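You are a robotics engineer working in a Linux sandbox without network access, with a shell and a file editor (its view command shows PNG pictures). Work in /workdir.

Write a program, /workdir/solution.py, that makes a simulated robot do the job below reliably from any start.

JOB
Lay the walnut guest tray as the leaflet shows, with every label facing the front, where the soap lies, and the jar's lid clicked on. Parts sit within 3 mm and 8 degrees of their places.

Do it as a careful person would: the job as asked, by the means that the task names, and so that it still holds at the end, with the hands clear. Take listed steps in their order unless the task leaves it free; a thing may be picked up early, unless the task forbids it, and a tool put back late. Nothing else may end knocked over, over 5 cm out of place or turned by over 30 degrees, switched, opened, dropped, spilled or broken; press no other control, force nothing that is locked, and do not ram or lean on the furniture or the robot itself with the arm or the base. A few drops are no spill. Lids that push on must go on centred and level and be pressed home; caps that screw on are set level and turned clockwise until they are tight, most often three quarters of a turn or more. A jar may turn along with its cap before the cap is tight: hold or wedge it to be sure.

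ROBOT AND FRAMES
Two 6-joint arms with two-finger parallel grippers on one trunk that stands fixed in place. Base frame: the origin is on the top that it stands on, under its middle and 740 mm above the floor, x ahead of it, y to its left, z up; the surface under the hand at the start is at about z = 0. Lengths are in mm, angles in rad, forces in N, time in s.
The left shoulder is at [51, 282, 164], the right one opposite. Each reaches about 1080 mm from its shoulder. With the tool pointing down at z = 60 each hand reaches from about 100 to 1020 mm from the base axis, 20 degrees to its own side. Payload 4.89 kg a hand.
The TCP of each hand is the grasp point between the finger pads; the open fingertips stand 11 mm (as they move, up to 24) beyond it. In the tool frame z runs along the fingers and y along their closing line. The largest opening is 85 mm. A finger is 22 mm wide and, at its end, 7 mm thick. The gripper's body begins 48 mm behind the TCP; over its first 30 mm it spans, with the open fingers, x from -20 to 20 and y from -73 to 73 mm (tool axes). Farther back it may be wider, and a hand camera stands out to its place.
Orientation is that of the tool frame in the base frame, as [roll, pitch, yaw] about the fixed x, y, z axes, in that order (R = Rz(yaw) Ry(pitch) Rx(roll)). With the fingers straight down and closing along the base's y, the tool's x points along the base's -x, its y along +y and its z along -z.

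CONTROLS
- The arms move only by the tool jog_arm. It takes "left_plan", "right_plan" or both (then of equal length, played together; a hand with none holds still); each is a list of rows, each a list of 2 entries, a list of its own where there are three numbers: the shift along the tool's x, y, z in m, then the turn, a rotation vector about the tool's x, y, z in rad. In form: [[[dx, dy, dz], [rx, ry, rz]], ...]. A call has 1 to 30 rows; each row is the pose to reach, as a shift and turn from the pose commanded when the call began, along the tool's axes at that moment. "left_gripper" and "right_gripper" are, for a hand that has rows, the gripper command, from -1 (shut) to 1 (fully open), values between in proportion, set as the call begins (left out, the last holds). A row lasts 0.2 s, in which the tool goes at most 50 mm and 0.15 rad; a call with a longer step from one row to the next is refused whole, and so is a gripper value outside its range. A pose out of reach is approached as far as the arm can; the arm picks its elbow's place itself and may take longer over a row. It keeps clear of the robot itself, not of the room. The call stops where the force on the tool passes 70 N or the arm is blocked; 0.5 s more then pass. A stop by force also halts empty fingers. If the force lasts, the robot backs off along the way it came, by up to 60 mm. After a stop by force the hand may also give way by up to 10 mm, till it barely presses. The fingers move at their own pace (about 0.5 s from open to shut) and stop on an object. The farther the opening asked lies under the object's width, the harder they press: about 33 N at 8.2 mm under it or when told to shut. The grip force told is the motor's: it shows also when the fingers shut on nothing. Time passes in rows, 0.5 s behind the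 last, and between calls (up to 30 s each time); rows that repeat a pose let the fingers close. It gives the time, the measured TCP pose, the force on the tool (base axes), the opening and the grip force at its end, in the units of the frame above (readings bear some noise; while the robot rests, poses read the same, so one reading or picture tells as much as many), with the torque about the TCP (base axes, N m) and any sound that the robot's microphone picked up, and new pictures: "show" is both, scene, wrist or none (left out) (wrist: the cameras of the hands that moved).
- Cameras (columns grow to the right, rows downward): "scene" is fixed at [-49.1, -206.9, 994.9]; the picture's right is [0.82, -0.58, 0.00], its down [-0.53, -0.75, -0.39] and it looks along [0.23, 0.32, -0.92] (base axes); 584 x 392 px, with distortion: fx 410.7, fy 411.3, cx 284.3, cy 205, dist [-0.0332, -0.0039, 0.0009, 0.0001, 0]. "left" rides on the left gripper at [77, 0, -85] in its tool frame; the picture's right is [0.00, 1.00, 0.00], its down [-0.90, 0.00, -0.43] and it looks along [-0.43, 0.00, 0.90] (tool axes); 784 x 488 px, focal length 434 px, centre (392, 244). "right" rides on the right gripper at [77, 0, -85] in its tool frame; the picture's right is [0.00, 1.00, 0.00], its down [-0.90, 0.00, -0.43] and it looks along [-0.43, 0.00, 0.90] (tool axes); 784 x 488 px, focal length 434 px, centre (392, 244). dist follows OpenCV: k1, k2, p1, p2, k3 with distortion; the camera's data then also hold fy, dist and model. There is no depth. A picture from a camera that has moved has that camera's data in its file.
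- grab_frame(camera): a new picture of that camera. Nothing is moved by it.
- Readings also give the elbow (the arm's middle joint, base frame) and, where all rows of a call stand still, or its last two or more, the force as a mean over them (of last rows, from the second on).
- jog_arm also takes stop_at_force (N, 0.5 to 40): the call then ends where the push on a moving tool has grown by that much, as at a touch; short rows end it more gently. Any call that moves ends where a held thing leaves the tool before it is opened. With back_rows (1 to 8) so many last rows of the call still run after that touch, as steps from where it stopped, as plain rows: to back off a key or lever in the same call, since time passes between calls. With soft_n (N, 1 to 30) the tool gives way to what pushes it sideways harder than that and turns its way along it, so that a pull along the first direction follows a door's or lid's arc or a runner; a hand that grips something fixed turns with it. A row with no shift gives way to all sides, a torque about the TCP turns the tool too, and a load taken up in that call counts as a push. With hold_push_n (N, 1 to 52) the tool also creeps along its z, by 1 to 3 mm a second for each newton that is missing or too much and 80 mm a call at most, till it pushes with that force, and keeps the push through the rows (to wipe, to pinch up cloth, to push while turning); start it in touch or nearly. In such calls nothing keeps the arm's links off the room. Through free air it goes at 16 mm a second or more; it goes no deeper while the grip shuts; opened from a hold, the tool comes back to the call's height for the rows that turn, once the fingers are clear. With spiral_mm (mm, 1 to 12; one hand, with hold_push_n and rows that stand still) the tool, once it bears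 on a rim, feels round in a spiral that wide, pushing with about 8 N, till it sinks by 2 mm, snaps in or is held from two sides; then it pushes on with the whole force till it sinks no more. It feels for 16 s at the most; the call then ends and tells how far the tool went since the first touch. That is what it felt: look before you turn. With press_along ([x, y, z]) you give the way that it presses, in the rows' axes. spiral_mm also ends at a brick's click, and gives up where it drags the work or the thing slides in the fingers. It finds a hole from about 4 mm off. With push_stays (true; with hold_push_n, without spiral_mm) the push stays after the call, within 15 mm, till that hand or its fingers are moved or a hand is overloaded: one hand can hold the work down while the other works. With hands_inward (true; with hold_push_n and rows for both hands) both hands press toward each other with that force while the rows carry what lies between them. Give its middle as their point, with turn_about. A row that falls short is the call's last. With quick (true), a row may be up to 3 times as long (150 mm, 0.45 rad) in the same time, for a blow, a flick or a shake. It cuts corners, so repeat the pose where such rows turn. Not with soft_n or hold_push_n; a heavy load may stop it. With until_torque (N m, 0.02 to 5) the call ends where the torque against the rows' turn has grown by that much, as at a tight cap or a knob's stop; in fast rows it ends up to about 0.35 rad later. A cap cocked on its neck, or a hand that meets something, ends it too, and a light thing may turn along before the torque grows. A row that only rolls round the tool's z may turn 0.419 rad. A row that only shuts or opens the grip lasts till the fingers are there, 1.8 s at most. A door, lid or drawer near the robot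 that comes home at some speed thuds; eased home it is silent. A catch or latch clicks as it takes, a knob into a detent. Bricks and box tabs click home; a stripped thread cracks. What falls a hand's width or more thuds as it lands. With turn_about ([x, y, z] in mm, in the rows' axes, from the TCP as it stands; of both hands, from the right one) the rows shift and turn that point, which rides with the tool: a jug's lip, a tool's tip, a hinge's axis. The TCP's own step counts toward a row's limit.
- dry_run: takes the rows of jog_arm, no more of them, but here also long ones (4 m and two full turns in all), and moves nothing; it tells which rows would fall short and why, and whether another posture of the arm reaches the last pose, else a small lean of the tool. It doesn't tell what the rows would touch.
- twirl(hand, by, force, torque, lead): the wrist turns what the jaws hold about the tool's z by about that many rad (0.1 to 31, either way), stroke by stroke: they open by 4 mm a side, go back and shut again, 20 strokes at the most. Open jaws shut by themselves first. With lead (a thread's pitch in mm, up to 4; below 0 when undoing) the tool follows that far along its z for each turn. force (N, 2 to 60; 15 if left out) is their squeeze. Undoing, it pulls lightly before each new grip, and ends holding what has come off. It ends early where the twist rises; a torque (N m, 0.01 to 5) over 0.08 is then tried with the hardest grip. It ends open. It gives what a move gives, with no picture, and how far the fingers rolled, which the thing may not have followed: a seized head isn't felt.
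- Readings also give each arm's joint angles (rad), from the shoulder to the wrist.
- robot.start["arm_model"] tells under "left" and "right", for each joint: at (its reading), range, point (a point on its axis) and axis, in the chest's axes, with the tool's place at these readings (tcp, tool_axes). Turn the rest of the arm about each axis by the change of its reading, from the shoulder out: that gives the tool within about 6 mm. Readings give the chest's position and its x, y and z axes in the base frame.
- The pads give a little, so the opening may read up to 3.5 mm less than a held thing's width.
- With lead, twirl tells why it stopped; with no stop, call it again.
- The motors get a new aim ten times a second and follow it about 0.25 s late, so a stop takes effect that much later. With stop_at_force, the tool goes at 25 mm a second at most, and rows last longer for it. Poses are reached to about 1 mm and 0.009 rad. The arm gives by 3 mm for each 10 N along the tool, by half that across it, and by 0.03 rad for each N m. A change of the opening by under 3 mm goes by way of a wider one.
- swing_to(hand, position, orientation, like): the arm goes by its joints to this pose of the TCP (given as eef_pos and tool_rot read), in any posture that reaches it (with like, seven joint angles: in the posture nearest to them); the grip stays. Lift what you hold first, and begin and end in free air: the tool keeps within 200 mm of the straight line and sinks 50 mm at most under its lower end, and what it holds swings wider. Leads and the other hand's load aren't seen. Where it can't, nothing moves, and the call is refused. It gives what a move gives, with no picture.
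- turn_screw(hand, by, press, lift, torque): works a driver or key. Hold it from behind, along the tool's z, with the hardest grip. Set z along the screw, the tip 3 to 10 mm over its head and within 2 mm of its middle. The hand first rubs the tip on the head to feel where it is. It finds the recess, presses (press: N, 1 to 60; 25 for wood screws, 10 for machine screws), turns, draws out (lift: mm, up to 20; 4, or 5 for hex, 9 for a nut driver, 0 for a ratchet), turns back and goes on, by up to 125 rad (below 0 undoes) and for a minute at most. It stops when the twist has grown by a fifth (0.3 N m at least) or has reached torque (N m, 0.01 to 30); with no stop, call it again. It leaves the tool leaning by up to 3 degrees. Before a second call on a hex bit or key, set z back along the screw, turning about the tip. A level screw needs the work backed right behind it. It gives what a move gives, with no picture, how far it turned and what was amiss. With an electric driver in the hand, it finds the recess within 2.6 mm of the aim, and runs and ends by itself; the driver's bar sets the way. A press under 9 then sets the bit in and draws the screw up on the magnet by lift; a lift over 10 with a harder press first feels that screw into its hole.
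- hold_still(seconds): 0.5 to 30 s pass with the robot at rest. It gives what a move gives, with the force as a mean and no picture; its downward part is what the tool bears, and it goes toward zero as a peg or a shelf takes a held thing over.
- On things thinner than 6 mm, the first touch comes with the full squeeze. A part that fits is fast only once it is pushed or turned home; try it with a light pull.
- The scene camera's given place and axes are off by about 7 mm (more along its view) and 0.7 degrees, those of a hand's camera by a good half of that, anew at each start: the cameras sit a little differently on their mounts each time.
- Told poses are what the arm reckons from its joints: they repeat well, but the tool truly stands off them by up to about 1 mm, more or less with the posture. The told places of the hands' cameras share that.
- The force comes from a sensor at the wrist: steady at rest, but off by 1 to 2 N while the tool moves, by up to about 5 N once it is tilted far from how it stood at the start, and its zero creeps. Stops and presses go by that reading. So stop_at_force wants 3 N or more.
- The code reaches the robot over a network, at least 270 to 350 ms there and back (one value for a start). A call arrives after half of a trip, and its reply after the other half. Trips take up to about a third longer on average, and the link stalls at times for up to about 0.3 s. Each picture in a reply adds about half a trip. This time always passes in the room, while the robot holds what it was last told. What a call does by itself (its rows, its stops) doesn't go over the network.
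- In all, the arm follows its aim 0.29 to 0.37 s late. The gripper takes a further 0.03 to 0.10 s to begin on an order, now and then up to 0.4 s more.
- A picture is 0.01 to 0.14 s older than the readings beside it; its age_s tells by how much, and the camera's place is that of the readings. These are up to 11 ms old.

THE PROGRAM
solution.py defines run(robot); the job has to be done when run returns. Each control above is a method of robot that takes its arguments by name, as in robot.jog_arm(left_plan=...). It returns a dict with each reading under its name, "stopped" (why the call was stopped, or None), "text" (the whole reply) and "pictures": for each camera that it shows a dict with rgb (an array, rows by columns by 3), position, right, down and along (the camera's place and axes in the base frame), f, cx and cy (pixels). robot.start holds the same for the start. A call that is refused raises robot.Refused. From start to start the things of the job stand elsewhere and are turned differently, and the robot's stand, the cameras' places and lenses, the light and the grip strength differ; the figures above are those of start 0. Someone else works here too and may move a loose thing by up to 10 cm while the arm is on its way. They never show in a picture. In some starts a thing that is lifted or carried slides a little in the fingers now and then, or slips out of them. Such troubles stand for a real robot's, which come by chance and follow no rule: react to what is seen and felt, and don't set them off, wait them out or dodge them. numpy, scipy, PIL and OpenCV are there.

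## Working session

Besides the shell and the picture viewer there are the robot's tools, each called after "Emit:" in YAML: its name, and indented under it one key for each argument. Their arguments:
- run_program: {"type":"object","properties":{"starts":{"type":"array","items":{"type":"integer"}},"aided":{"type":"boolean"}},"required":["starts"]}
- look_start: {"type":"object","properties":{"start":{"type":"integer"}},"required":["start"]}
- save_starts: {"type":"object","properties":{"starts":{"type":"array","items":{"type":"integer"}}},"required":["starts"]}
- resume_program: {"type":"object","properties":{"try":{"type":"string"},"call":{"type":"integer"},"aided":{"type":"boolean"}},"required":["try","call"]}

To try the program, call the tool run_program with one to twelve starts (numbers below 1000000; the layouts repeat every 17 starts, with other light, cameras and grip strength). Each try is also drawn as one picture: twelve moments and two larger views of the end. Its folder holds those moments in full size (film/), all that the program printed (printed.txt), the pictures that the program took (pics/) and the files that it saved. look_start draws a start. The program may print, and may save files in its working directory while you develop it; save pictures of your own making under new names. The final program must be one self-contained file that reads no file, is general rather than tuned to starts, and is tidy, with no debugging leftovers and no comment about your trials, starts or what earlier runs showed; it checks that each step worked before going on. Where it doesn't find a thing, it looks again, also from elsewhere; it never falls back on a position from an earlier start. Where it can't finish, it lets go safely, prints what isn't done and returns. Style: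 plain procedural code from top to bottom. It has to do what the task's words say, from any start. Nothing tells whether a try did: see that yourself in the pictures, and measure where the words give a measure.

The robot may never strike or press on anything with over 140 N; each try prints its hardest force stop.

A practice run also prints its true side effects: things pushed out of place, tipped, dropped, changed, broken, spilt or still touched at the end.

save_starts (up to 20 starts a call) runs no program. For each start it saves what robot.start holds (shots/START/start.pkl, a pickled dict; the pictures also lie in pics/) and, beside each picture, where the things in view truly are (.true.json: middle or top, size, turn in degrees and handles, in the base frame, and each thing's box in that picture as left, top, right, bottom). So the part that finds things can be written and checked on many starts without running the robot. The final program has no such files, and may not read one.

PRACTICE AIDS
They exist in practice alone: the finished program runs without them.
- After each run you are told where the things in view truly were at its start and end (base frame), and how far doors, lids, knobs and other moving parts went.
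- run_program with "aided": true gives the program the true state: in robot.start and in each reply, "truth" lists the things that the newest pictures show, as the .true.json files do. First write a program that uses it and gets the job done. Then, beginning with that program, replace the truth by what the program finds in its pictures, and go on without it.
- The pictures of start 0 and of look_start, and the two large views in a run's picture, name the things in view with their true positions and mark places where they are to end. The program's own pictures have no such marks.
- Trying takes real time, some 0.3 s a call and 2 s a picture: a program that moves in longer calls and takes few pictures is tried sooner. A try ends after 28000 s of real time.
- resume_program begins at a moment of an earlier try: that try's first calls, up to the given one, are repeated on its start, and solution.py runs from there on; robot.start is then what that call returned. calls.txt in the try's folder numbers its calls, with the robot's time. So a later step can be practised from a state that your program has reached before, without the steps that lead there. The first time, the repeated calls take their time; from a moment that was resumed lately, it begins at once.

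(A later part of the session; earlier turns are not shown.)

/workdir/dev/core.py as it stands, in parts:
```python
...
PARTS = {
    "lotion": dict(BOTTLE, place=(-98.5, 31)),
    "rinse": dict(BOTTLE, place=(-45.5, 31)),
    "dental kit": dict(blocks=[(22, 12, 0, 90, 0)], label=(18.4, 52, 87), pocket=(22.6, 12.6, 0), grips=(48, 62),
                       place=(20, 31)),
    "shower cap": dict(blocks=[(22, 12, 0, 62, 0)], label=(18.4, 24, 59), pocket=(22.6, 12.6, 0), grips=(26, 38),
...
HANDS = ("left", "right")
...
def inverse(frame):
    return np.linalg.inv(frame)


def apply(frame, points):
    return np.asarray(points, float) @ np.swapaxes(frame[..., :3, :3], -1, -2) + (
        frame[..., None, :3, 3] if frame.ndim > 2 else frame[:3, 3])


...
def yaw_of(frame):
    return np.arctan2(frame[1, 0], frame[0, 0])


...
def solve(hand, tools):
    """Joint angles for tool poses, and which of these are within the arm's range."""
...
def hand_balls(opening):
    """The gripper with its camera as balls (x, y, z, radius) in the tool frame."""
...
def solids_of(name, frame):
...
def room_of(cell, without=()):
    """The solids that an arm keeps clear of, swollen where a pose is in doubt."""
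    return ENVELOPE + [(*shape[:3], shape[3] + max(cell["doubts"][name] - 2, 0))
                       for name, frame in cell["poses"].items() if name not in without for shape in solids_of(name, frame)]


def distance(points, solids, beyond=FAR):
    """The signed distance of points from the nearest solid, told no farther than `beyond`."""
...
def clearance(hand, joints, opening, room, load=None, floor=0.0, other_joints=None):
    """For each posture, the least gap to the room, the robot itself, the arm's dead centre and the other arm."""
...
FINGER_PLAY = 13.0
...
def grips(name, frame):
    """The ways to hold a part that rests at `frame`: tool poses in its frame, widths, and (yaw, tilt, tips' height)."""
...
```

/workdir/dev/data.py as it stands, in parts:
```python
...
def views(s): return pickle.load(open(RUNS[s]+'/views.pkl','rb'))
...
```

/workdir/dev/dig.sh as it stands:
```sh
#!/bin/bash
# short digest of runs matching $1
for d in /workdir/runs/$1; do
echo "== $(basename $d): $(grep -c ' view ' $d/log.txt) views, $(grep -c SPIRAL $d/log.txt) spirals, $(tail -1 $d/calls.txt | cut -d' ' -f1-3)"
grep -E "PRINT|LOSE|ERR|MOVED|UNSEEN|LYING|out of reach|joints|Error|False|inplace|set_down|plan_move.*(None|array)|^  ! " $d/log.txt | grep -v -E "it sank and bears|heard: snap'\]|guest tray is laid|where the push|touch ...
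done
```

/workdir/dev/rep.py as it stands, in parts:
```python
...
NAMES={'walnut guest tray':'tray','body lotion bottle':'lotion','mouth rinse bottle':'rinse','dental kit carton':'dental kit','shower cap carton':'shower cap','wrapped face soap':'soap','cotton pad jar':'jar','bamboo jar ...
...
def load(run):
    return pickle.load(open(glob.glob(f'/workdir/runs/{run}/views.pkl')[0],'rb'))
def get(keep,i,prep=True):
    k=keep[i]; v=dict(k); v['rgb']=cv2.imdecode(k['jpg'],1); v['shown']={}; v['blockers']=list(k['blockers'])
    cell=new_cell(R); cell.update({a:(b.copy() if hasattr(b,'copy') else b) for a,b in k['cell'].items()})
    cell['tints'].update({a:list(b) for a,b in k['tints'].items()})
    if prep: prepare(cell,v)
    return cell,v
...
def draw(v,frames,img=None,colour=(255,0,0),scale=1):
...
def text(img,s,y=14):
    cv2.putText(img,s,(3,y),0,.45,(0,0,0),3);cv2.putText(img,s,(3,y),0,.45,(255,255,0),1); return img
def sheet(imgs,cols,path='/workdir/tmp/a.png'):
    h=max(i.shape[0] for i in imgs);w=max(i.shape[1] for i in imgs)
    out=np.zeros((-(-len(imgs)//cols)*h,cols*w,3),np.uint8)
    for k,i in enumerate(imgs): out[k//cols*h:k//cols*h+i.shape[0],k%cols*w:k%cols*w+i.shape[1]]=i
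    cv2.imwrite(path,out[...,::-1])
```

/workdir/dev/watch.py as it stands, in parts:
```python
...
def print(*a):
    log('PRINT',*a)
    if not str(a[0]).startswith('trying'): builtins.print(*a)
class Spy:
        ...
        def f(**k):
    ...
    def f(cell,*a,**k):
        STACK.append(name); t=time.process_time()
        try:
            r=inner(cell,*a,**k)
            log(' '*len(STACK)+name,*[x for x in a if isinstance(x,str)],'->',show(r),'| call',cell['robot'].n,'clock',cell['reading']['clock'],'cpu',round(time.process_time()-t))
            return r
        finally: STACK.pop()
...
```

```bash
cd /workdir && dev/dig.sh "021_*" 200 40
```

```text
== 021_start2: 91 views, 0 spirals, 394 941.7 s
calibrate right tray -> False | call 36 clock 102.4 cpu 12
calibrate right tray -> False | call 83 clock 238.0 cpu 0
calibrate right tray -> False | call 110 clock 315.0 cpu 0
calibrate right tray -> False | call 140 clock 374.7 cpu 0
calibrate right tray -> False | call 147 clock 392.4 cpu 0
calibrate right tray -> False | call 175 clock 446.3 cpu 0
calibrate right tray -> False | call 182 clock 464.3 cpu 0
calibrate right tray -> False | call 212 clock 527.2 cpu 0
calibrate right tray -> False | call 219 clock 544.9 cpu 0
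calibrate right tray -> False | call 248 clock 601.6 cpu 0
plan_move soap -> ('soap', 'right', 2.19, 'tilt', 0.0, array([390., 335.,   0.])) | call 248 clock 601.6 cpu 1
calibrate right tray -> False | call 256 clock 628.4 cpu 0
plan_move soap -> ('soap', 'right', 2.2, 'tilt', 0.0, array([390., 335.,   0.])) | call 256 clock 628.4 cpu 1
view 60  r ['set_down'] so held[ 0.2  0.4 -3.7]
view 61  r ['set_down'] so
set_down right -> True | call 278 clock 671.9 cpu 0
calibrate right tray -> False | call 278 clock 671.9 cpu 0
calibrate right tray -> False | call 308 clock 743.0 cpu 0
calibrate right tray -> False | call 314 clock 758.6 cpu 0
calibrate right tray -> False | call 344 clock 821.1 cpu 0
calibrate right tray -> False | call 351 clock 842.5 cpu 0
== 021_start3: 111 views, 2 spirals, 475 1076.9 s
calibrate left tray -> False | call 22 clock 66.5 cpu 0
calibrate left tray -> False | call 45 clock 116.5 cpu 0
plan_move lotion -> None | call 45 clock 116.5 cpu 0
calibrate left tray -> False | call 52 clock 134.0 cpu 0
plan_move lotion -> None | call 52 clock 134.0 cpu 0
view 17  r ['set_down'] detr held[-0.7 -0.2 -1.1]
view 18  r ['set_down'] letrde MOVED leaflet[  0. -10.   0.] ERR leaflet 8/3
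set_down right -> True | call 75 clock 184.3 cpu 1
calibrate left tray -> False | call 75 clock 184.3 cpu 0
calibrate left tray -> False | call 89 clock 231.7 cpu 0
plan_move soap -> ('soap', 'right', 1.94, 'tilt', 0.0, array([345., 230.,   0.])) | call 243 clock 555.1 cpu 1
view 55  r ['set_down'] so held[-0.   0.1 -0.5]
view 56  r ['set_down'] so
set_down right -> True | call 266 clock 605.5 cpu 0
! 281 640.2 ['heard: thud', 'stopped in row 8 (left hand): the held thing left the tool; the commanded pose is now the measured one']
LOSE soap [351.81 106.9  138.73]
PRINT trying again: the soap slipped out of the fingers
view 63  l ['take'] so MOVED soap[28. 47. -0.]
PRINT trying again: the soap has been moved
inplace lid False
inplace lid None
inplace lid False
LOSE lid [142.67 -89.18  45.  ]
inplace lid None
== 021_start4: 92 views, 2 spirals, 390 927.8 s
plan_move soap -> ('soap', 'right', 2.0, 'tilt', 0.0, array([ 285., -100.,    0.])) | call 232 clock 578.4 cpu 2
view 56  r ['set_down'] soli held[-0.7 -0.7 -0.1]
view 57  r ['set_down'] so
set_down right -> True | call 256 clock 632.8 cpu 0
view 59  l ['take'] so MOVED soap[26. 46. -0.]
PRINT trying again: the soap has been moved
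== 021_start5: 136 views, 5 spirals, 550 1336.6 s
view 0  s ['survey'] lesudeshsoliloja +leaflet[479.   7.   0.] +supply[-186.  175.   -0.] +dental kit[151. 103.   0.] +shower cap[244.  86.   0.] +soap[ 83. 254.   0.] +lid[89. 73.  0.] +lotion[264. 2
view 2  r ['survey'] trrideshsoliloja MOVED jar[-80.  98.   0.] +tray[ 135. -121.    0.] +rinse[166. 376.   0.]
view 12 again l ['calibrate'] trli ERR lid 5/1
view 12 again l ['calibrate'] trli ERR lid 5/1
view 13  s ['overview'] lerideshsoli ERR lid 5/1
view 14  l ['sharpen'] letrrideshliloja ERR lid 5/1
view 15  r ['sharpen'] susolija MOVED supply[328.  19.   0.]
view 17  l ['examine'] trsurideshsoliloja MOVED dental kit[-10. -13.   0.] MOVED soap[-6. -7.  0.] MOVED lid[-12.  -7.   0.] MOVED jar[-7. -9.  0.] ERR dental kit 19/2 ERR soap 11/3 ERR jar 12/2 ERR l
view 20  l ['put_in_place'] trli MOVED lid[8. 9. 0.] held[ 0. -0.  0.]UNSEEN
view 21  l ['put_in_place']  held[ 0. -0.  0.]UNSEEN
inplace lotion False
view 24  l ['confirm'] trsudeshli MOVED dental kit[13. 13.  4.] MOVED tray[ 3. 22. -0.] MOVED lotion[ 3. 22. -0.]
inplace lotion False
LOSE lotion [180.49  -6.02   6.  ]
view 25  l [] trsudeshlija MOVED jar[10.  8.  0.]
view 27  r [] lesudeshsoliloja +lotion[182.   7.  36.]LYING ERR soap 11/3
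plan_move lotion -> ('lotion', 'left', 2.81, 'tilt', 0.55, array([-60., 155.,   0.])) | call 114 clock 308.6 cpu 2
PRINT trying again: the lotion does not show clearly
plan_move lotion -> ('lotion', 'left', 2.81, 'tilt', 0.55, array([-60., 155.,   0.])) | call 146 clock 386.8 cpu 2
PRINT trying again: the lotion does not show clearly
plan_move lotion -> ('lotion', 'left', 2.81, 'tilt', 0.55, array([-60., 155.,   0.])) | call 179 clock 462.7 cpu 2
LOSE lid [105.5  67.5   0. ]
view 56  l ['examine'] surideshlija ERR jar 7/2
PRINT trying again: the lotion does not show clearly
plan_move lotion -> ('lotion', 'left', 2.81, 'tilt', 0.55, array([-60., 155.,   0.])) | call 210 clock 536.8 cpu 2
view 63  l ['examine'] surideshlija ERR jar 7/2
plan_move lotion -> ('lotion', 'left', 2.81, 'tilt', 0.55, array([-60., 155.,   0.])) | call 231 clock 592.5 cpu 2
view 65  l ['take'] sudeshsolija MOVED soap[9. 8. 0.]
view 66  l ['take'] sudeshlija ERR jar 5/2
view 67  l ['set_down'] losurili held[-1.7 -0.5  3. ] ERR supply 7/3
view 68  l ['set_down'] liloja MOVED jar[10. -5.  0.] ERR jar 9/2
set_down left -> True | call 254 clock 644.8 cpu 3
plan_move rinse -> None | call 283 clock 698.2 cpu 0
plan_move rinse -> ('rinse', 'left', 3.99, 'tilt', 0.8, array([-60., 245.,   0.])) | call 295 clock 731.5 cpu 2
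! 305 758.1 ["left hand out of reach, approached as far as the arm can: row 2 (row 2: the arm would meet the robot's body; short by 10.0 mm and 0.0 rad)"]
joints (array([ 0.53, -0.33,  2.63,  1.75,  2.17,  2.41]), array([ 0.52, -0.32,  2.64,  1.75,  2.17,  2.41]))
! 306 759.3 ["left hand out of reach, approached as far as the arm can: row 1 (row 1: the arm would meet the robot's body; short by 9.0 mm and 0.0 rad)"]
joints (array([ 0.53, -0.33,  2.63,  1.75,  2.17,  2.41]), array([ 0.52, -0.32,  2.64,  1.75,  2.17,  2.41]))
! 307 760.4 ["left hand out of reach, approached as far as the arm can: row 1 (row 1: the arm would meet the robot's body; short by 9.0 mm and 0.0 rad)"]
joints (array([ 0.53, -0.33,  2.63,  1.75,  2.17,  2.41]), array([ 0.52, -0.32,  2.64,  1.75,  2.17,  2.41]))
```

```bash
cd /workdir && grep -v "calibrate .* -> False" runs/021_start5/log.txt | cut -c1-330 | sed -n 1,75p
```

```text
      view 0  s ['survey'] lesudeshsoliloja +leaflet[479.   7.   0.] +supply[-186.  175.   -0.] +dental kit[151. 103.   0.] +shower cap[244.  86.   0.] +soap[ 83. 254.   0.] +lid[89. 73.  0.] +lotion[264. 262.   0.] +jar[184.  85.   0.] ERR jar 120/41
      view 1  s ['overview'] lesudeshsoli
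  overview ->  | call 4 clock 20.4 cpu 3
      view 2  r ['survey'] trrideshsoliloja MOVED jar[-80.  98.   0.] +tray[ 135. -121.    0.] +rinse[166. 376.   0.]
      view 3  r ['survey'] trridesolilo
      view 4  r ['calibrate'] tr
      view 5  r ['calibrate'] tr
      view 6  r ['calibrate'] tr
      view 7  r ['calibrate'] trli
      mount [-0.32  0.49 -3.24 -0.01 -0.13  0.56] miss [0.22 0.36 0.35 0.2 ]
      view 7 again r ['calibrate'] tr
      view 7 again r ['calibrate'] tr
      view 7 again r ['calibrate'] tr
      view 7 again r ['calibrate'] trli
  calibrate right tray -> True | call 24 clock 73.8 cpu 6
      view 8  l ['calibrate'] 
      view 9  l ['calibrate'] tr
      view 10  l ['calibrate'] trli
      view 11  l ['calibrate'] trli
      view 12  l ['calibrate'] trli
      mount [-3.9   0.33 -6.07 -0.33  0.25  0.02] miss [0.15 0.15 0.19 0.16]
      view 12 again l ['calibrate'] trli
      view 12 again l ['calibrate'] trli
      view 12 again l ['calibrate'] trli ERR lid 5/1
      view 12 again l ['calibrate'] trli ERR lid 5/1
  calibrate left tray -> True | call 44 clock 126.9 cpu 7
      view 13  s ['overview'] lerideshsoli ERR lid 5/1
  overview ->  | call 48 clock 136.5 cpu 0
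      view 14  l ['sharpen'] letrrideshliloja ERR lid 5/1
  sharpen leaflet ->  | call 51 clock 144.2 cpu 1
      view 15  r ['sharpen'] susolija MOVED supply[328.  19.   0.]
  sharpen supply ->  | call 55 clock 156.6 cpu 3
 survey ->  | call 55 clock 156.6 cpu 38
 plan_move lotion -> ('lotion', 'left', 0.75, 'tilt', 0.0, '') | call 55 clock 156.6 cpu 0
      view 16  l ['examine'] surisoloja
      view 17  l ['examine'] trsurideshsoliloja MOVED dental kit[-10. -13.   0.] MOVED soap[-6. -7.  0.] MOVED lid[-12.  -7.   0.] MOVED jar[-7. -9.  0.] ERR dental kit 19/2 ERR soap 11/3 ERR jar 12/2 ERR lid 12/4
 examine lotion left ->  | call 64 clock 189.2 cpu 5
 plan_move lotion -> ('lotion', 'left', 0.75, 'tilt', 0.0, '') | call 64 clock 189.2 cpu 0
      view 18  l ['take'] shlo
      view 19  l ['take'] shlo
 take ->  | call 77 clock 215.3 cpu 1
      view 20  l ['put_in_place'] trli MOVED lid[8. 9. 0.] held[ 0. -0.  0.]UNSEEN
      view 21  l ['put_in_place']  held[ 0. -0.  0.]UNSEEN
  ! 89 252.7 ['the left tool went since the first touch: [-0.9, 2.8, 0.2]']
  SPIRAL 3
      view 22  l ['put_in_place'] lo held[ 0.2 -1.7 23.4]
 put_in_place left ->  | call 97 clock 264.8 cpu 1
      view 23  l [] 
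      inplace lotion False
      view 24  l ['confirm'] trsudeshli MOVED dental kit[13. 13.  4.] MOVED tray[ 3. 22. -0.] MOVED lotion[ 3. 22. -0.]
      inplace lotion False
  LOSE lotion [180.49  -6.02   6.  ]
 confirm ->  | call 102 clock 272.9 cpu 5
      view 25  l [] trsudeshlija MOVED jar[10.  8.  0.]
      view 26  l [] trsurideshlija
      view 27  r [] lesudeshsoliloja +lotion[182.   7.  36.]LYING ERR soap 11/3
 plan_move lotion -> ('lotion', 'left', 2.81, 'tilt', 0.55, array([-60., 155.,   0.])) | call 114 clock 308.6 cpu 2
      view 28  l ['examine'] trdelilo
      view 29  l ['examine'] trde
      view 30  l ['examine'] trdesh
      view 31  l ['examine'] trde
      view 32  l ['examine'] trsudeshja
      view 33  l ['examine'] desh
      view 34  l ['examine'] trdesh
      view 35  l ['examine'] trsh
      view 36  l ['examine'] trsh
      view 37  l ['examine'] trsh
PRINT trying again: the lotion does not show clearly
 recover ->  | call 146 clock 386.8 cpu 0
 plan_move lotion -> ('lotion', 'left', 2.81, 'tilt', 0.55, array([-60., 155.,   0.])) | call 146 clock 386.8 cpu 2
      view 38  l ['examine'] trsh
      view 39  l ['examine'] trsh
      view 40  l ['examine'] trshlilo
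      view 41  l ['examine'] desh
      view 42  l ['examine'] trsh
```

View /workdir/runs/021_start5/film.png

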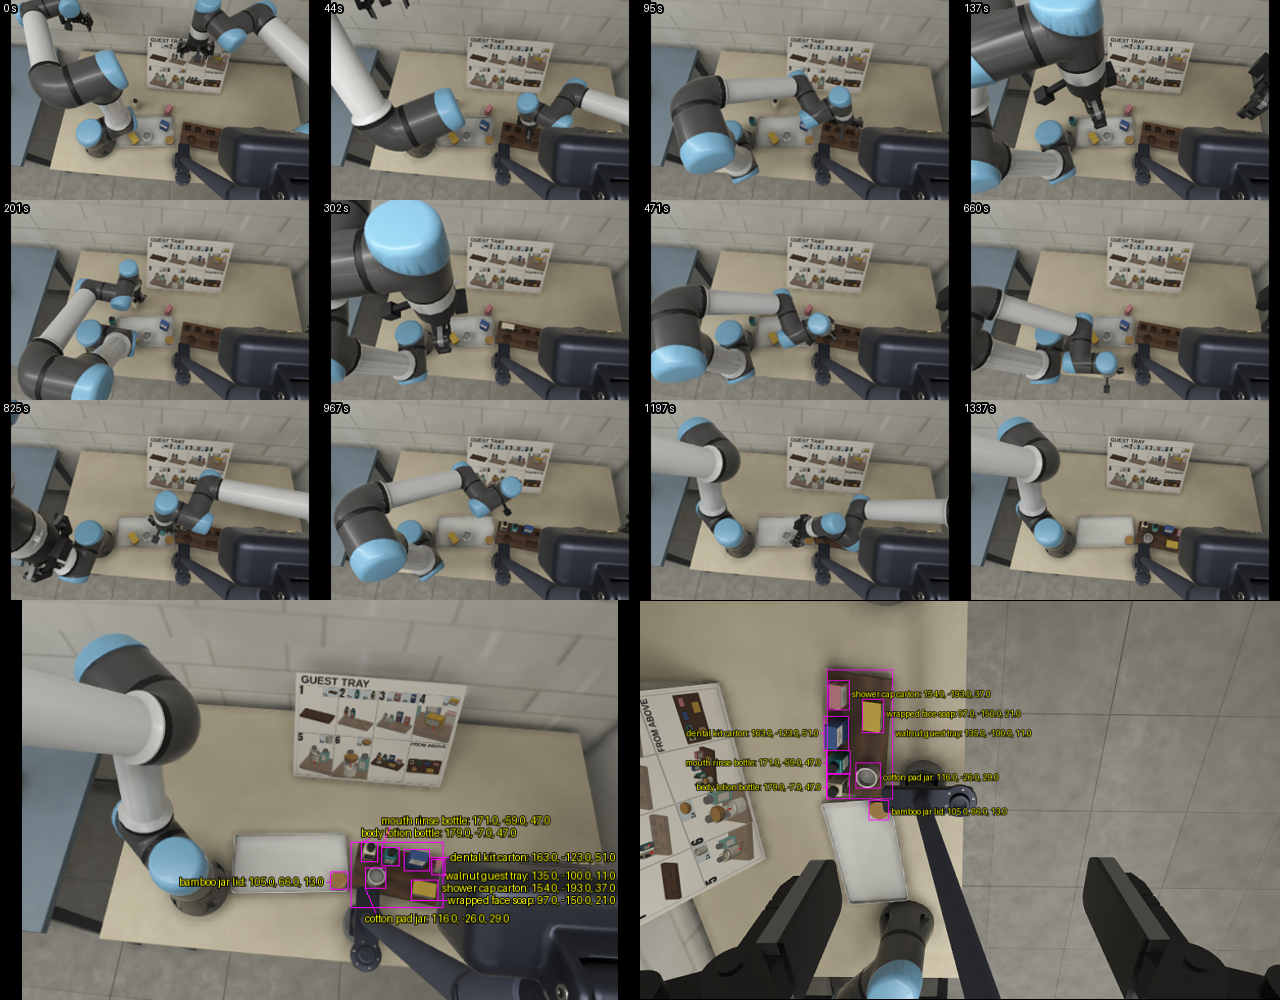

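```bash
cd /workdir && cat dev/rep.py && grep -v "calibrate .* -> False" runs/021_start5/log.txt | cut -c1-250 | sed -n 76,230p
```

```text
"""Replay saved views of a run."""
import os,sys,glob,pickle
os.environ['OMP_NUM_THREADS']='1';os.environ['OPENBLAS_NUM_THREADS']='1'
sys.path.insert(0,'/workdir/dev')
from core import *
import core
np.set_printoptions(suppress=True,precision=2,linewidth=170)
NAMES={'walnut guest tray':'tray','body lotion bottle':'lotion','mouth rinse bottle':'rinse','dental kit carton':'dental kit','shower cap carton':'shower cap','wrapped face soap':'soap','cotton pad jar':'jar','bamboo jar lid':'lid','guest tray leaflet':'leaflet','white supply tray':'supply'}
class R: start={}
def load(run):
    return pickle.load(open(glob.glob(f'/workdir/runs/{run}/views.pkl')[0],'rb'))
def get(keep,i,prep=True):
    k=keep[i]; v=dict(k); v['rgb']=cv2.imdecode(k['jpg'],1); v['shown']={}; v['blockers']=list(k['blockers'])
    cell=new_cell(R); cell.update({a:(b.copy() if hasattr(b,'copy') else b) for a,b in k['cell'].items()})
    cell['tints'].update({a:list(b) for a,b in k['tints'].items()})
    if prep: prepare(cell,v)
    return cell,v
def truth(v):
    out={}
    for t in v['truth'] or []:
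        n=NAMES.get(t['name'])
        if n:
            h={'tray':10.5,'supply':7,'leaflet':133}.get(n) or max(b[3] for b in PARTS[n]['blocks'])/2
            out[n]=pose(np.array(t['centre'])-(0,0,h),np.radians(t['yaw'])) if t['tilt']<20 else None
    return out
def draw(v,frames,img=None,colour=(255,0,0),scale=1):
    img=cv2.resize(v['rgb'],None,fx=scale,fy=scale,interpolation=cv2.INTER_CUBIC) if img is None else img
    for n,f in frames.items():
        if f is None: continue
        p,o,_=outline(v,n,f,120)
        if len(p)==0: continue
        for (x,y),d in zip(*project(v,p)):
            if d>20 and abs(x)<5000 and abs(y)<5000: cv2.circle(img,(int((x+.5)*scale),int((y+.5)*scale)),1 if scale>2 else 0,colour,-1)
    return img
def crop(v,img,n,f,r=60,scale=1,size=240):
    (x,y),_=project(v,middle_of(n,f)); 
    return cv2.resize(cv2.getRectSubPix(img,(2*r*scale,2*r*scale),(float(x*scale),float(y*scale))),(size,size),interpolation=cv2.INTER_AREA)
def text(img,s,y=14):
    cv2.putText(img,s,(3,y),0,.45,(0,0,0),3);cv2.putText(img,s,(3,y),0,.45,(255,255,0),1); return img
def sheet(imgs,cols,path='/workdir/tmp/a.png'):
    h=max(i.shape[0] for i in imgs);w=max(i.shape[1] for i in imgs)
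    out=np.zeros((-(-len(imgs)//cols)*h,cols*w,3),np.uint8)
    for k,i in enumerate(imgs): out[k//cols*h:k//cols*h+i.shape[0],k%cols*w:k%cols*w+i.shape[1]]=i
    cv2.imwrite(path,out[...,::-1])
      view 43  l ['examine'] sudeshli
      view 44  l ['examine'] trde
      view 45  l ['examine'] trdesh
      view 46  l ['examine'] trsudesh
      view 47  l ['examine'] deshli
PRINT trying again: the lotion does not show clearly
 recover ->  | call 179 clock 462.7 cpu 0
 plan_move lotion -> ('lotion', 'left', 2.81, 'tilt', 0.55, array([-60., 155.,   0.])) | call 179 clock 462.7 cpu 2
      view 48  l ['examine'] trdesh
      view 49  l ['examine'] trsh
      view 50  l ['examine'] trdeshlo
  LOSE lid [105.5  67.5   0. ]
      view 51  l ['examine'] trdesh
      view 52  l ['examine'] deshli +lid[105.  64.   4.]
      view 53  l ['examine'] letrdesh
      view 54  l ['examine'] trde
      view 55  l ['examine'] deshli
      view 56  l ['examine'] surideshlija ERR jar 7/2
      view 57  l ['examine'] trsudeshli
PRINT trying again: the lotion does not show clearly
 recover ->  | call 210 clock 536.8 cpu 0
 plan_move lotion -> ('lotion', 'left', 2.81, 'tilt', 0.55, array([-60., 155.,   0.])) | call 210 clock 536.8 cpu 2
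      view 58  l ['examine'] trsh
      view 59  l ['examine'] trsh
      view 60  l ['examine'] trdeshlilo
      view 61  l ['examine'] trdeshli
      view 62  l ['examine'] trsudelilo
      view 63  l ['examine'] surideshlija ERR jar 7/2
      view 64  l ['examine'] trshliloja
 examine lotion left ->  | call 231 clock 592.5 cpu 15
 plan_move lotion -> ('lotion', 'left', 2.81, 'tilt', 0.55, array([-60., 155.,   0.])) | call 231 clock 592.5 cpu 2
      view 65  l ['take'] sudeshsolija MOVED soap[9. 8. 0.]
      view 66  l ['take'] sudeshlija ERR jar 5/2
 take ->  | call 244 clock 620.2 cpu 1
      view 67  l ['set_down'] losurili held[-1.7 -0.5  3. ] ERR supply 7/3
      view 68  l ['set_down'] liloja MOVED jar[10. -5.  0.] ERR jar 9/2
 set_down left -> True | call 254 clock 644.8 cpu 3
 plan_move lotion -> ('lotion', 'left', 0.84, 'tilt', 0.0, '') | call 254 clock 644.8 cpu 0
      view 69  l ['take'] loja
      view 70  l ['take'] lo
 take ->  | call 267 clock 668.2 cpu 0
      view 71  l ['put_in_place'] loshli held[-0.2  0.3  0.3]
      view 72  l ['put_in_place'] loli held[ 0.  -0.3  0.2]
 put_in_place left ->  | call 281 clock 696.9 cpu 1
      view 73  l [] trshli
 confirm ->  | call 283 clock 698.2 cpu 0
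 plan_move rinse -> None | call 283 clock 698.2 cpu 0
 plan_clearing rinse -> None | call 283 clock 698.2 cpu 1
      view 74  r ['examine'] ri
      view 75  r ['examine'] 
      view 76  r ['examine'] suri
 examine rinse ->  | call 295 clock 731.5 cpu 4
 plan_move rinse -> ('rinse', 'left', 3.99, 'tilt', 0.8, array([-60., 245.,   0.])) | call 295 clock 731.5 cpu 2
      view 77  l ['take'] ri
      view 78  l ['take'] ri
  ! 305 758.1 ["left hand out of reach, approached as far as the arm can: row 2 (row 2: the arm would meet the robot's body; short by 10.0 mm and 0.0 rad)"]
     joints (array([ 0.53, -0.33,  2.63,  1.75,  2.17,  2.41]), array([ 0.52, -0.32,  2.64,  1.75,  2.17,  2.41]))
  ! 306 759.3 ["left hand out of reach, approached as far as the arm can: row 1 (row 1: the arm would meet the robot's body; short by 9.0 mm and 0.0 rad)"]
     joints (array([ 0.53, -0.33,  2.63,  1.75,  2.17,  2.41]), array([ 0.52, -0.32,  2.64,  1.75,  2.17,  2.41]))
  ! 307 760.4 ["left hand out of reach, approached as far as the arm can: row 1 (row 1: the arm would meet the robot's body; short by 9.0 mm and 0.0 rad)"]
     joints (array([ 0.53, -0.33,  2.63,  1.75,  2.17,  2.41]), array([ 0.52, -0.32,  2.64,  1.75,  2.17,  2.41]))
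  ! 308 761.6 ["left hand out of reach, approached as far as the arm can: row 1 (row 1: the arm would meet the robot's body; short by 9.0 mm and 0.0 rad)"]
     joints (array([ 0.53, -0.33,  2.63,  1.75,  2.17,  2.41]), array([ 0.52, -0.32,  2.64,  1.75,  2.17,  2.41]))
  ! 309 762.7 ["left hand out of reach, approached as far as the arm can: row 1 (row 1: the arm would meet the robot's body; short by 9.0 mm and 0.0 rad)"]
     joints (array([ 0.53, -0.33,  2.63,  1.75,  2.17,  2.41]), array([ 0.52, -0.32,  2.64,  1.75,  2.17,  2.41]))
 take ->  | call 311 clock 766.8 cpu 0
      view 79  l ['set_down'] risuja held[ 6.4 -0.2  7.4]
      view 80  l ['set_down'] suri
 set_down left -> True | call 321 clock 788.4 cpu 1
 plan_move rinse -> ('rinse', 'right', 0.75, 'tilt', 0.0, '') | call 321 clock 788.4 cpu 0
      view 81  r ['take'] risoja
      view 82  r ['take'] ri
 take ->  | call 336 clock 821.8 cpu 1
      view 83  r ['put_in_place'] ritr held[-0.  -0.2  0.8]
      view 84  r ['put_in_place'] ri held[-0.  -0.1  0.2]
  ! 349 862.7 ['the right tool went since the first touch: [-2.9, -1.0, 0.1]']
  SPIRAL 3
 put_in_place right ->  | call 351 clock 867.1 cpu 1
      view 85  r [] tr
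 confirm ->  | call 353 clock 868.4 cpu 0
 plan_move dental kit -> ('dental kit', 'left', 0.83, 'tilt', 0.0, '') | call 353 clock 868.4 cpu 0
      view 86  l ['examine'] lesudeshja
      view 87  l ['examine'] sudelija
 examine dental kit left ->  | call 361 clock 892.1 cpu 3
 plan_move dental kit -> ('dental kit', 'left', 0.83, 'tilt', 0.0, '') | call 361 clock 892.1 cpu 1
      view 88  l ['take'] sudeshlija
      view 89  l ['take'] shlija
 take ->  | call 374 clock 916.0 cpu 1
      view 90  l ['put_in_place'] detr held[0.  0.1 0.2]
      view 91  l ['put_in_place'] de held[0.1 0.  0.3]
  ! 386 953.6 ['the left tool went since the first touch: [0.3, 3.2, 0.1]']
  SPIRAL 3
 put_in_place left ->  | call 388 clock 958.0 cpu 1
      view 92  l [] tr
 confirm ->  | call 390 clock 959.3 cpu 0
 plan_move shower cap -> ('shower cap', 'left', 0.78, 'tilt', 0.0, '') | call 390 clock 959.3 cpu 0
      view 93  l ['examine'] sush
      view 94  l ['examine'] shja
 examine shower cap left ->  | call 397 clock 978.2 cpu 3
 plan_move shower cap -> ('shower cap', 'left', 0.78, 'tilt', 0.0, '') | call 397 clock 978.2 cpu 0
      view 95  l ['take'] shja
      view 96  l ['take'] 
 take ->  | call 410 clock 1003.2 cpu 0
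      view 97  l ['put_in_place'] sh held[-1.3 -0.9  3.6]
      view 98  l ['put_in_place'] sh held[-1.8  0.4  1.9]
  ! 422 1027.7 ['the left tool went since the first touch: [0.3, -1.9, -14.9]', 'stopped in row 2 (left hand): it sank and bears again, or is held from two sides; the commanded pose is now the measured one']
  SPIRAL 3
 put_in_place left ->  | call 424 clock 1031.3 cpu 0
      view 99  l [] 
      inplace shower cap None
      view 100  l ['confirm'] tr
 confirm ->  | call 429 clock 1039.2 cpu 1
 plan_move soap -> ('soap', 'right', 1.3, 'tilt', 0.3, '') | call 429 clock 1039.2 cpu 0
      view 101  r ['examine'] ja ERR jar 5/1
      view 102  r ['examine'] su
      view 103  r ['examine'] susoja
      view 104  r ['examine'] suso
 examine soap right ->  | call 443 clock 1074.9 cpu 6
 plan_move soap -> ('soap', 'right', 1.17, 'tilt', 0.0, '') | call 443 clock 1074.9 cpu 0
      view 105  r ['take'] susoja
  LOSE soap [ 98.7  249.21   4.  ]
      view 106  r ['take'] su
PRINT trying again: the soap has been moved
 recover ->  | call 454 clock 1107.6 cpu 0
      view 107  r [] susolija +soap[159. 256.   4.]
 plan_move soap -> ('soap', 'right', 1.0, 'tilt', 0.0, '') | call 457 clock 1112.0 cpu 0
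      view 108  r ['examine'] susoja ERR jar 6/1
      view 109  r ['examine'] susolija
 examine soap right ->  | call 463 clock 1126.1 cpu 3
 plan_move soap -> ('soap', 'right', 1.01, 'tilt', 0.0, '') | call 463 clock 1126.1 cpu 0
      view 110  r ['take'] susoja
      view 111  r ['take'] suso
 take ->  | call 476 clock 1151.8 cpu 1
      view 112  r ['put_in_place'] so held[1.  0.  2.8]
      view 113  r ['put_in_place'] so held[ 0.9  0.1 -1. ]
 put_in_place right ->  | call 489 clock 1177.3 cpu 0
      view 114  r [] tr
      inplace soap None
      view 115  r ['confirm'] tr
 confirm ->  | call 494 clock 1183.3 cpu 1
 plan_move jar -> ('jar', 'right', 0.76, 'tilt', 0.0, '') | call 494 clock 1183.3 cpu 2
      view 116  r ['examine'] sulija
      view 117  r ['examine'] suja ERR jar 4/1
 examine jar right ->  | call 500 clock 1198.7 cpu 2
 plan_move jar -> ('jar', 'right', 0.76, 'tilt', 0.0, '') | call 500 clock 1198.7 cpu 2
      view 118  r ['take'] sulija
      view 119  r ['take'] suli
 take ->  | call 513 clock 1225.0 cpu 1
      view 120  r ['put_in_place'] jatrli held[ 0.4 -0.2 -3.6]
      view 121  r ['put_in_place'] jali held[ 0.5 -0.  -0.3]
  ! 526 1266.8 ['the right tool went since the first touch: [-2.6, -1.8, 0.0]']
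  SPIRAL 3
 put_in_place right ->  | call 528 clock 1271.3 cpu 1
      view 122  r [] li
 confirm ->  | call 530 clock 1272.6 cpu 0
```

```bash
cd /workdir && grep -v "calibrate .* -> False" runs/021_start5/log.txt | cut -c1-250 | sed -n 231,290p; cat > tmp/v1.py <<'E'
import sys; sys.path.insert(0,'/workdir/dev')
from rep import *
keep=load(sys.argv[1]); imgs=[]
for i in eval(sys.argv[2]):
    cell,v=get(keep,i,False)
    img=draw(v,{n:f for n,f in cell['poses'].items() if n!='leaflet'})
    for h,x in cell['held'].items():
        if x and h==v['camera']: img=draw(v,{x[0]:v['tool']@x[1]},img,(0,255,0))
    w=int(sys.argv[3]) if len(sys.argv)>3 else 640
    imgs.append(text(cv2.resize(img,(w,w*488//784),interpolation=cv2.INTER_AREA),f"{i} {v['camera']} {keep[i]['stack'][-1:]}"))
    if len(sys.argv)>4: print(i,[(NAMES.get(t['name']),np.round(t['centre'],1).tolist(),t['yaw'],t['tilt']) for t in v['truth'] if NAMES.get(t['name']) in sys.argv[4].split(',')])
sheet(imgs,1280//w)
E
python tmp/v1.py 021_start5 "[17,20,21,22,23,28]" 640 tray,lotion,supply,jar
```

```text
 plan_move lid -> None | call 530 clock 1272.6 cpu 0
 plan_clearing lid -> None | call 530 clock 1272.6 cpu 0
      view 123  r ['examine'] li
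      view 124  r ['examine'] li
 examine lid ->  | call 537 clock 1289.3 cpu 2
 plan_move lid -> None | call 537 clock 1289.3 cpu 0
 plan_clearing lid -> None | call 537 clock 1289.3 cpu 0
      view 125  r ['confirm'] le
 confirm ->  | call 542 clock 1311.7 cpu 5
 plan_move lid -> None | call 542 clock 1311.7 cpu 0
 plan_clearing lid -> None | call 542 clock 1311.7 cpu 0
      view 126  r ['confirm'] tr
 confirm ->  | call 545 clock 1320.3 cpu 5
 plan_move lid -> None | call 545 clock 1320.3 cpu 0
 plan_clearing lid -> None | call 545 clock 1320.3 cpu 0
      view 127  r ['confirm'] tr
 confirm ->  | call 548 clock 1328.5 cpu 4
PRINT Not done: the lid is not in its place; the lid is not clicked on
17 [('tray', [135.0, -121.0, 11.0], -97.0, 0), ('lotion', [283.0, 259.0, 41.0], 156.0, 0), ('jar', [110.0, 180.0, 27.0], -84.0, 0), ('supply', [143.0, 194.0, 7.0], -84.0, 0)]
20 [('tray', [135.0, -121.0, 11.0], -97.0, 0), ('lotion', [177.0, -31.0, 138.0], -97.0, 11), ('jar', [110.0, 180.0, 27.0], -84.0, 0), ('supply', [143.0, 194.0, 7.0], -84.0, 0)]
21 [('tray', [135.0, -121.0, 11.0], -97.0, 0), ('lotion', [177.0, -31.0, 59.0], -97.0, 11), ('jar', [110.0, 180.0, 27.0], -84.0, 0), ('supply', [143.0, 194.0, 7.0], -84.0, 0)]
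22 [('tray', [138.0, -100.0, 11.0], -97.0, 0), ('lotion', [178.0, -24.0, 52.0], -97.0, 35), ('jar', [110.0, 180.0, 27.0], -84.0, 0), ('supply', [143.0, 194.0, 7.0], -84.0, 0)]
23 [('tray', [138.0, -99.0, 11.0], -97.0, 0), ('lotion', [177.0, -32.0, 36.0], 33.0, 90), ('jar', [110.0, 180.0, 27.0], -84.0, 0), ('supply', [143.0, 194.0, 7.0], -84.0, 0)]
28 [('tray', [138.0, -99.0, 11.0], -97.0, 0), ('lotion', [177.0, -32.0, 36.0], 33.0, 90), ('jar', [110.0, 180.0, 27.0], -84.0, 0), ('supply', [143.0, 194.0, 7.0], -84.0, 0)]
```

View /workdir/tmp/a.png

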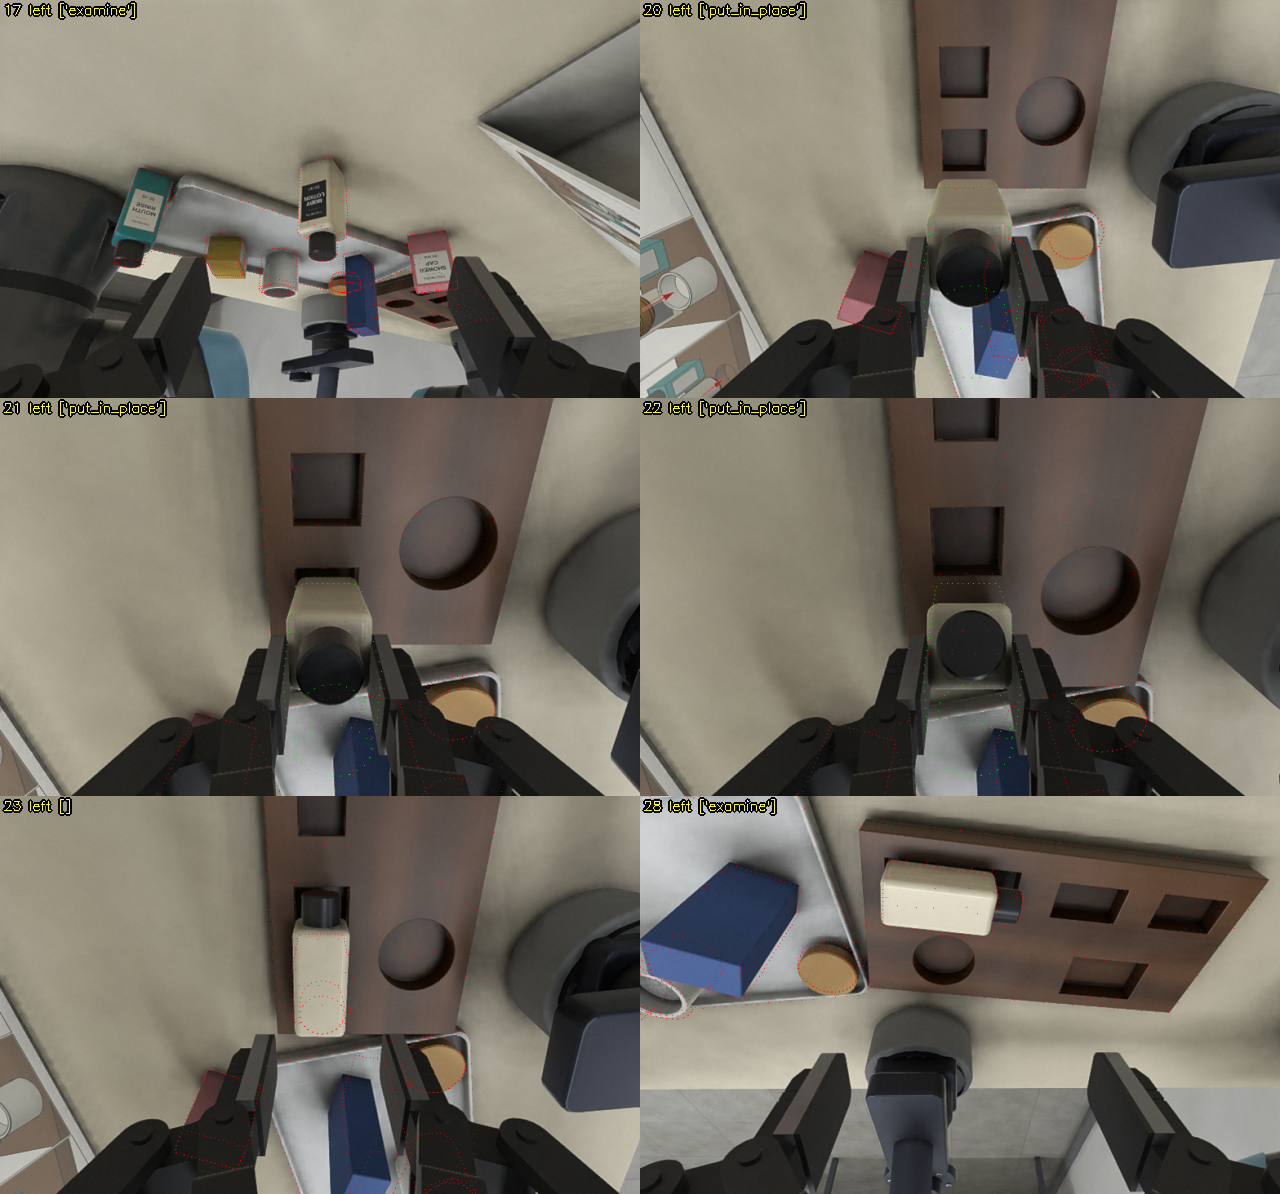

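```bash
cd /workdir && ls runs | tr '\n' ' '; cat > tmp/h1.py <<'E'
import sys; sys.path.insert(0,'/workdir/dev')
from rep import *
for d in sorted(glob.glob('/workdir/runs/*/views.pkl')):
    run=d.split('/')[-2]
    try: keep=load(run)
    except Exception as e: print(run,e); continue
    for i,k in enumerate(keep):
        if 'cell' not in k or k['camera'] not in HANDS or not k.get('truth'): continue
        x=k['cell']['held'][k['camera']]
        if not x: continue
        t=[t for t in k['truth'] if NAMES.get(t['name'])==x[0]]
        if not t: continue
        t=t[0]; f=k['tool']@x[1]; h=max(b[3] for b in PARTS[x[0]]['blocks'])/2
        e=np.array(t['centre'])-apply(f,[(0,0,h)])[0]
        tilt=np.degrees(np.arccos(min(1,f[2,2])))
        if np.linalg.norm(e)>2.5 or abs(t['tilt']-tilt)>1.5: print(run,i,x[0],'err base',e.round(1),'tool',(e@k['tool'][:3,:3]).round(1),'tilt',t['tilt'],'exp',round(tilt),'grip z',round(inverse(x[1])[2,3]),'tooltilt',round(np.degrees(np.arccos(-k['tool'][2,2]))))
E
python tmp/h1.py
```

```text
002_start0 003_start0 004_start0 005_start0 005_start12 006_start0 007_start0 007_start1 007_start2 007_start3 007_start4 007_start5 007_start6 007_start7 007_start8 008_start10 008_start11 008_start12 008_start13 008_start14 008_start15 008_start16 008_start9 009_start5 010_start0 011_start1 011_start11 011_start12 011_start15 011_start2 011_start3 011_start5 011_start7 012_start10 012_start13 012_start14 012_start16 012_start4 012_start6 012_start8 012_start9 013_start0 014_start0 015_start0 015_start12 016_start0 018_start0 018_start12 019_start0 020_start0 020_start3 021_start2 021_start3 021_start4 021_start5 018_start12 19 lotion err base [ 0.4  0.3 -4.6] tool [-0.3  0.3  4.6] tilt 0 exp 0 grip z 60 tooltilt 0
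018_start12 26 rinse err base [ 0.3  1.8 -3.7] tool [-1.9 -0.1  3.7] tilt 1 exp 0 grip z 60 tooltilt 0
018_start12 27 rinse err base [-0.7  2.2 -1. ] tool [-2.1  0.9  1. ] tilt 0 exp 0 grip z 63 tooltilt 0
018_start12 40 shower cap err base [-0.2  0.6 -2.8] tool [-0.3 -0.2  2.9] tilt 1 exp 0 grip z 53 tooltilt 17
018_start12 47 soap err base [-0.6  0.  -4.6] tool [-0.6  0.1  4.6] tilt 1 exp 1 grip z 38 tooltilt 1
020_start0 58 soap err base [ 1.1  0.2 -0.4] tool [-1.1  0.1  0.4] tilt 2 exp 0 grip z 37 tooltilt 1
020_start3 27 rinse err base [-0.5  0.8 -3.8] tool [ 0.8 -0.6  3.8] tilt 0 exp 0 grip z 60 tooltilt 0
020_start3 42 shower cap err base [ 0.3 -1.  -5. ] tool [ 1.  -0.3  5. ] tilt 0 exp 0 grip z 48 tooltilt 0
020_start3 46 shower cap err base [ 0.  -0.8 -2.4] tool [-0.1  0.1  2.5] tilt 0 exp 0 grip z 53 tooltilt 17
020_start3 106 lotion err base [-0.2 -1.2 -4.3] tool [2.4 0.2 3.7] tilt 0 exp 0 grip z 62 tooltilt 17
021_start2 72 jar err base [-0.5  0.9 -3. ] tool [-0.6 -0.9  3. ] tilt 0 exp 0 grip z 48 tooltilt 0
021_start3 40 dental kit err base [ 1.   0.4 -3.9] tool [0.5 1.  3.9] tilt 0 exp 0 grip z 73 tooltilt 0
021_start3 48 shower cap err base [ 1.3 -0.5 -2.3] tool [ 0.4 -1.3  2.3] tilt 0 exp 0 grip z 63 tooltilt 0
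021_start4 42 dental kit err base [-0.2  0.1 -4.1] tool [ 0.2 -0.2  4.1] tilt 1 exp 0 grip z 73 tooltilt 0
021_start4 79 lid err base [-0.6 -0.2  0.2] tool [ 0.5 -0.3 -0.2] tilt 2 exp 0 grip z 25 tooltilt 0
021_start4 80 lid err base [-0.5  0.3  0.5] tool [ 0.5  0.2 -0.5] tilt 2 exp 0 grip z 25 tooltilt 0
021_start5 20 lotion err base [ -0.2  -2.6 -17.8] tool [ 2.7 -0.  17.8] tilt 11 exp 0 grip z 60 tooltilt 0
021_start5 21 lotion err base [ -0.7  -2.9 -18. ] tool [ 3.   0.3 18. ] tilt 11 exp 0 grip z 60 tooltilt 0
021_start5 22 lotion err base [  0.    2.9 -13.6] tool [-2.8  0.4 13.6] tilt 35 exp 0 grip z 60 tooltilt 0
021_start5 79 rinse err base [ 0.  -0.4 -9.6] tool [ 7.1 -0.2  6.5] tilt 0 exp 0 grip z 71 tooltilt 46
021_start5 97 shower cap err base [-0.1 -0.5 -4.3] tool [-0.5 -0.   4.3] tilt 0 exp 0 grip z 63 tooltilt 0
021_start5 112 soap err base [-0.6 -0.2 -3.9] tool [ 0.6 -0.2  3.9] tilt 0 exp 0 grip z 38 tooltilt 0
021_start5 120 jar err base [ 1.9 -0.8  4.3] tool [ 2.   0.6 -4.3] tilt 0 exp 0 grip z 50 tooltilt 0
```

```bash
cd /workdir && cat > tmp/l1.py <<'E'
import sys; sys.path.insert(0,'/workdir/dev')
from rep import *
keep=load('021_start5')
cell,v=get(keep,125,False)
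print({n:(f[:3,3].round(1).tolist(),round(np.degrees(yaw_of(f))),round(cell['doubts'][n],1)) for n,f in cell['poses'].items()})
print([(NAMES.get(t['name']),t['centre'],t['yaw']) for t in keep[124]['truth']])
f=cell['poses']['lid']
in_part,widths,ways=grips('lid',f)
balls=hand_balls(45+FINGER_PLAY)
for n in('supply','tray','lotion','jar'):
    d=(distance(apply(f@in_part,balls[:,:3]),solids_of(n,cell['poses'][n]))-balls[:,3]).min(1).reshape(16,-1)
    print(n,d[:,0].round(1))
for hand in HANDS:
    j,r=solve(hand,f@in_part)
    c=clearance(hand,j,58,room_of(cell,['lid']))
    print(hand,np.where(r,c,-99).reshape(16,-1).T.round(0))
E
python tmp/l1.py; grep -c UNSEEN runs/0[12]*/log.txt | grep -v ":0"; cat tmp/t1.py
```

```text
{'leaflet': ([496.2, 3.5, 0.0], -90, np.float64(1.7)), 'supply': ([143.1, 194.4, 0.0], 96, np.float64(1.4)), 'tray': ([136.8, -97.9, 0.0], -97, 1.5), 'lid': ([104.9, 66.8, 4.0], -2, 1.0), 'lotion': ([179.3, -3.7, 6.0], -97, 2.0), 'rinse': ([173.0, -56.4, 6.0], -97, 2.0), 'dental kit': ([165.3, -121.4, 6.0], -97, 2.0), 'shower cap': ([156.9, -190.9, 6.0], -97, 2.0), 'soap': ([99.5, -148.8, 6.0], -97, 2.0), 'jar': ([117.5, -24.0, 6.0], 173, 2.0)}
[('tray', [135.0, -100.0, 11.0], -98.0), ('lotion', [179.0, -7.0, 47.0], -98.0), ('rinse', [171.0, -59.0, 47.0], -98.0), ('dental kit', [163.0, -123.0, 51.0], -98.0), ('shower cap', [154.0, -193.0, 37.0], -98.0), ('soap', [97.0, -150.0, 21.0], -98.0), ('jar', [116.0, -26.0, 29.0], 84.0), ('lid', [105.0, 66.0, 13.0], 141.0), ('supply', [143.0, 195.0, 7.0], -84.0), ('leaflet', [496.0, 3.0, 133.0], -90.0)]
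supply [ 0.6 -0.9 -5.  -5.  -1.6 -3.1 -5.  -5.   0.6 -0.9 -5.  -5.  -1.6 -3.1 -5.  -5. ]
tray [-7.  -7.  -1.7  9.4 20.  15.   2.2 -7.  -7.  -7.  -1.7  9.4 20.  15.   2.2 -7. ]
lotion [20.  20.  16.3 18.2 20.  20.  20.  20.  20.  20.  16.3 18.2 20.  20.  20.  20. ]
jar [ 6.1  6.3 17.9 20.  20.  20.  20.  16.4  6.1  6.3 17.9 20.  20.  20.  20.  16.4]
left [[ -7.  -7.  -5.  -5.  -2. -99. -15. -13.  -7.  -7.  -5.  -5.  -2.  -3. -15. -13.]
 [ -6.  -5.  -3.  -4.  -1.  -1.  -2. -17. -12.  -7. -12. -12.  -4. -12. -14.  -6.]
 [-12. -18. -24. -11.  -4. -99. -14.  -6.  -6.  -5.  -3.  -4.  -1.  -1.  -2. -17.]
 [ -6.  -3.  -4. -99. -99. -99. -99.  -9. -19. -46. -31. -25. -19. -19. -12.  -6.]
 [-19. -46. -32. -16. -19. -99. -99.  -6.  -6.  -3.  -4. -99. -99. -99. -99.  -9.]
 [-13.  -3.  -4. -99. -99. -99. -99. -10. -15. -39. -57. -28. -18. -15. -21.  -9.]
 [-15. -39. -57. -28. -18. -99. -99.  -7. -13.  -3.  -4. -99. -99. -99. -99. -10.]]
right [[ -7.  -7.  -5.  -5.  -2.  -3. -15. -13.  -7.  -7.  -5. -99.  -2.  -3. -15. -13.]
 [ -6.  -5.  -3.  -4.  -1.  -1.  -2. -17. -17.  -9. -12. -99.  -4. -12. -14.  -6.]
 [-17. -18. -24. -11.  -4. -12. -14.  -6.  -6.  -5.  -3. -99.  -1.  -1.  -2. -17.]
 [ -6.  -3.  -4.  -4.  -1.   0.  -3. -54. -58. -59. -25. -99. -19. -19. -12.  -6.]
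 [-58. -59. -32. -16. -19. -19. -11.  -6.  -6.  -3.  -4. -99.  -1.   0.  -3. -54.]
 [-13.  -3.  -4.  -4.  -1.  -0.  -4. -16. -38. -39. -36. -99. -18. -15. -21.  -9.]
 [-38. -39. -36. -28. -18. -16. -13.  -7. -13.  -3.  -4. -99.  -1.  -0.  -4. -16.]]
runs/021_start5/log.txt:2
import sys; sys.path.insert(0,'dev')
from rep import *
imgs=[]
run,n=sys.argv[1:3]
keep=load(run); f0=None
for i in range(len(keep)):
    f0=truth(keep[i]).get(n,f0)
    if i not in eval(sys.argv[3]): continue
    cell,v=get(keep,i); f=f0; known=cell['poses'].get(n,f)
    depths=np.minimum(depth_picture(v,v['blockers']),depth_picture(v,things(cell,[n])))
    s=refine(cell,v,n,known,depths,cell['doubts'].get(n,0)+doubt_from(cell,v,n,f)+3)
    s2=refine(cell,v,n,f,depths,8)
    print(i,v['camera'],'doubt',round(cell['doubts'].get(n,0)),'off',round(gap_between(n,known,f)),np.array(judge(v,n,s['fitted'],things(cell,[n]))),s['shown'],round(gap_between(n,s['frame'],f)),'from truth',np.array(judge(v,n,s2['fitted'],things(cell,[n]))),round(np.linalg.norm(camera_of(v)[:3,3]-f[:3,3])))
    img=draw(v,{n:s['fitted']},scale=3)
    imgs.append(text(crop(v,img,n,f,60,3,300) if n in PARTS else cv2.resize(img,(588,366),interpolation=cv2.INTER_AREA),f'{i}'))
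sheet(imgs[:6 if n not in PARTS else 28],4 if n in PARTS else 2)
```

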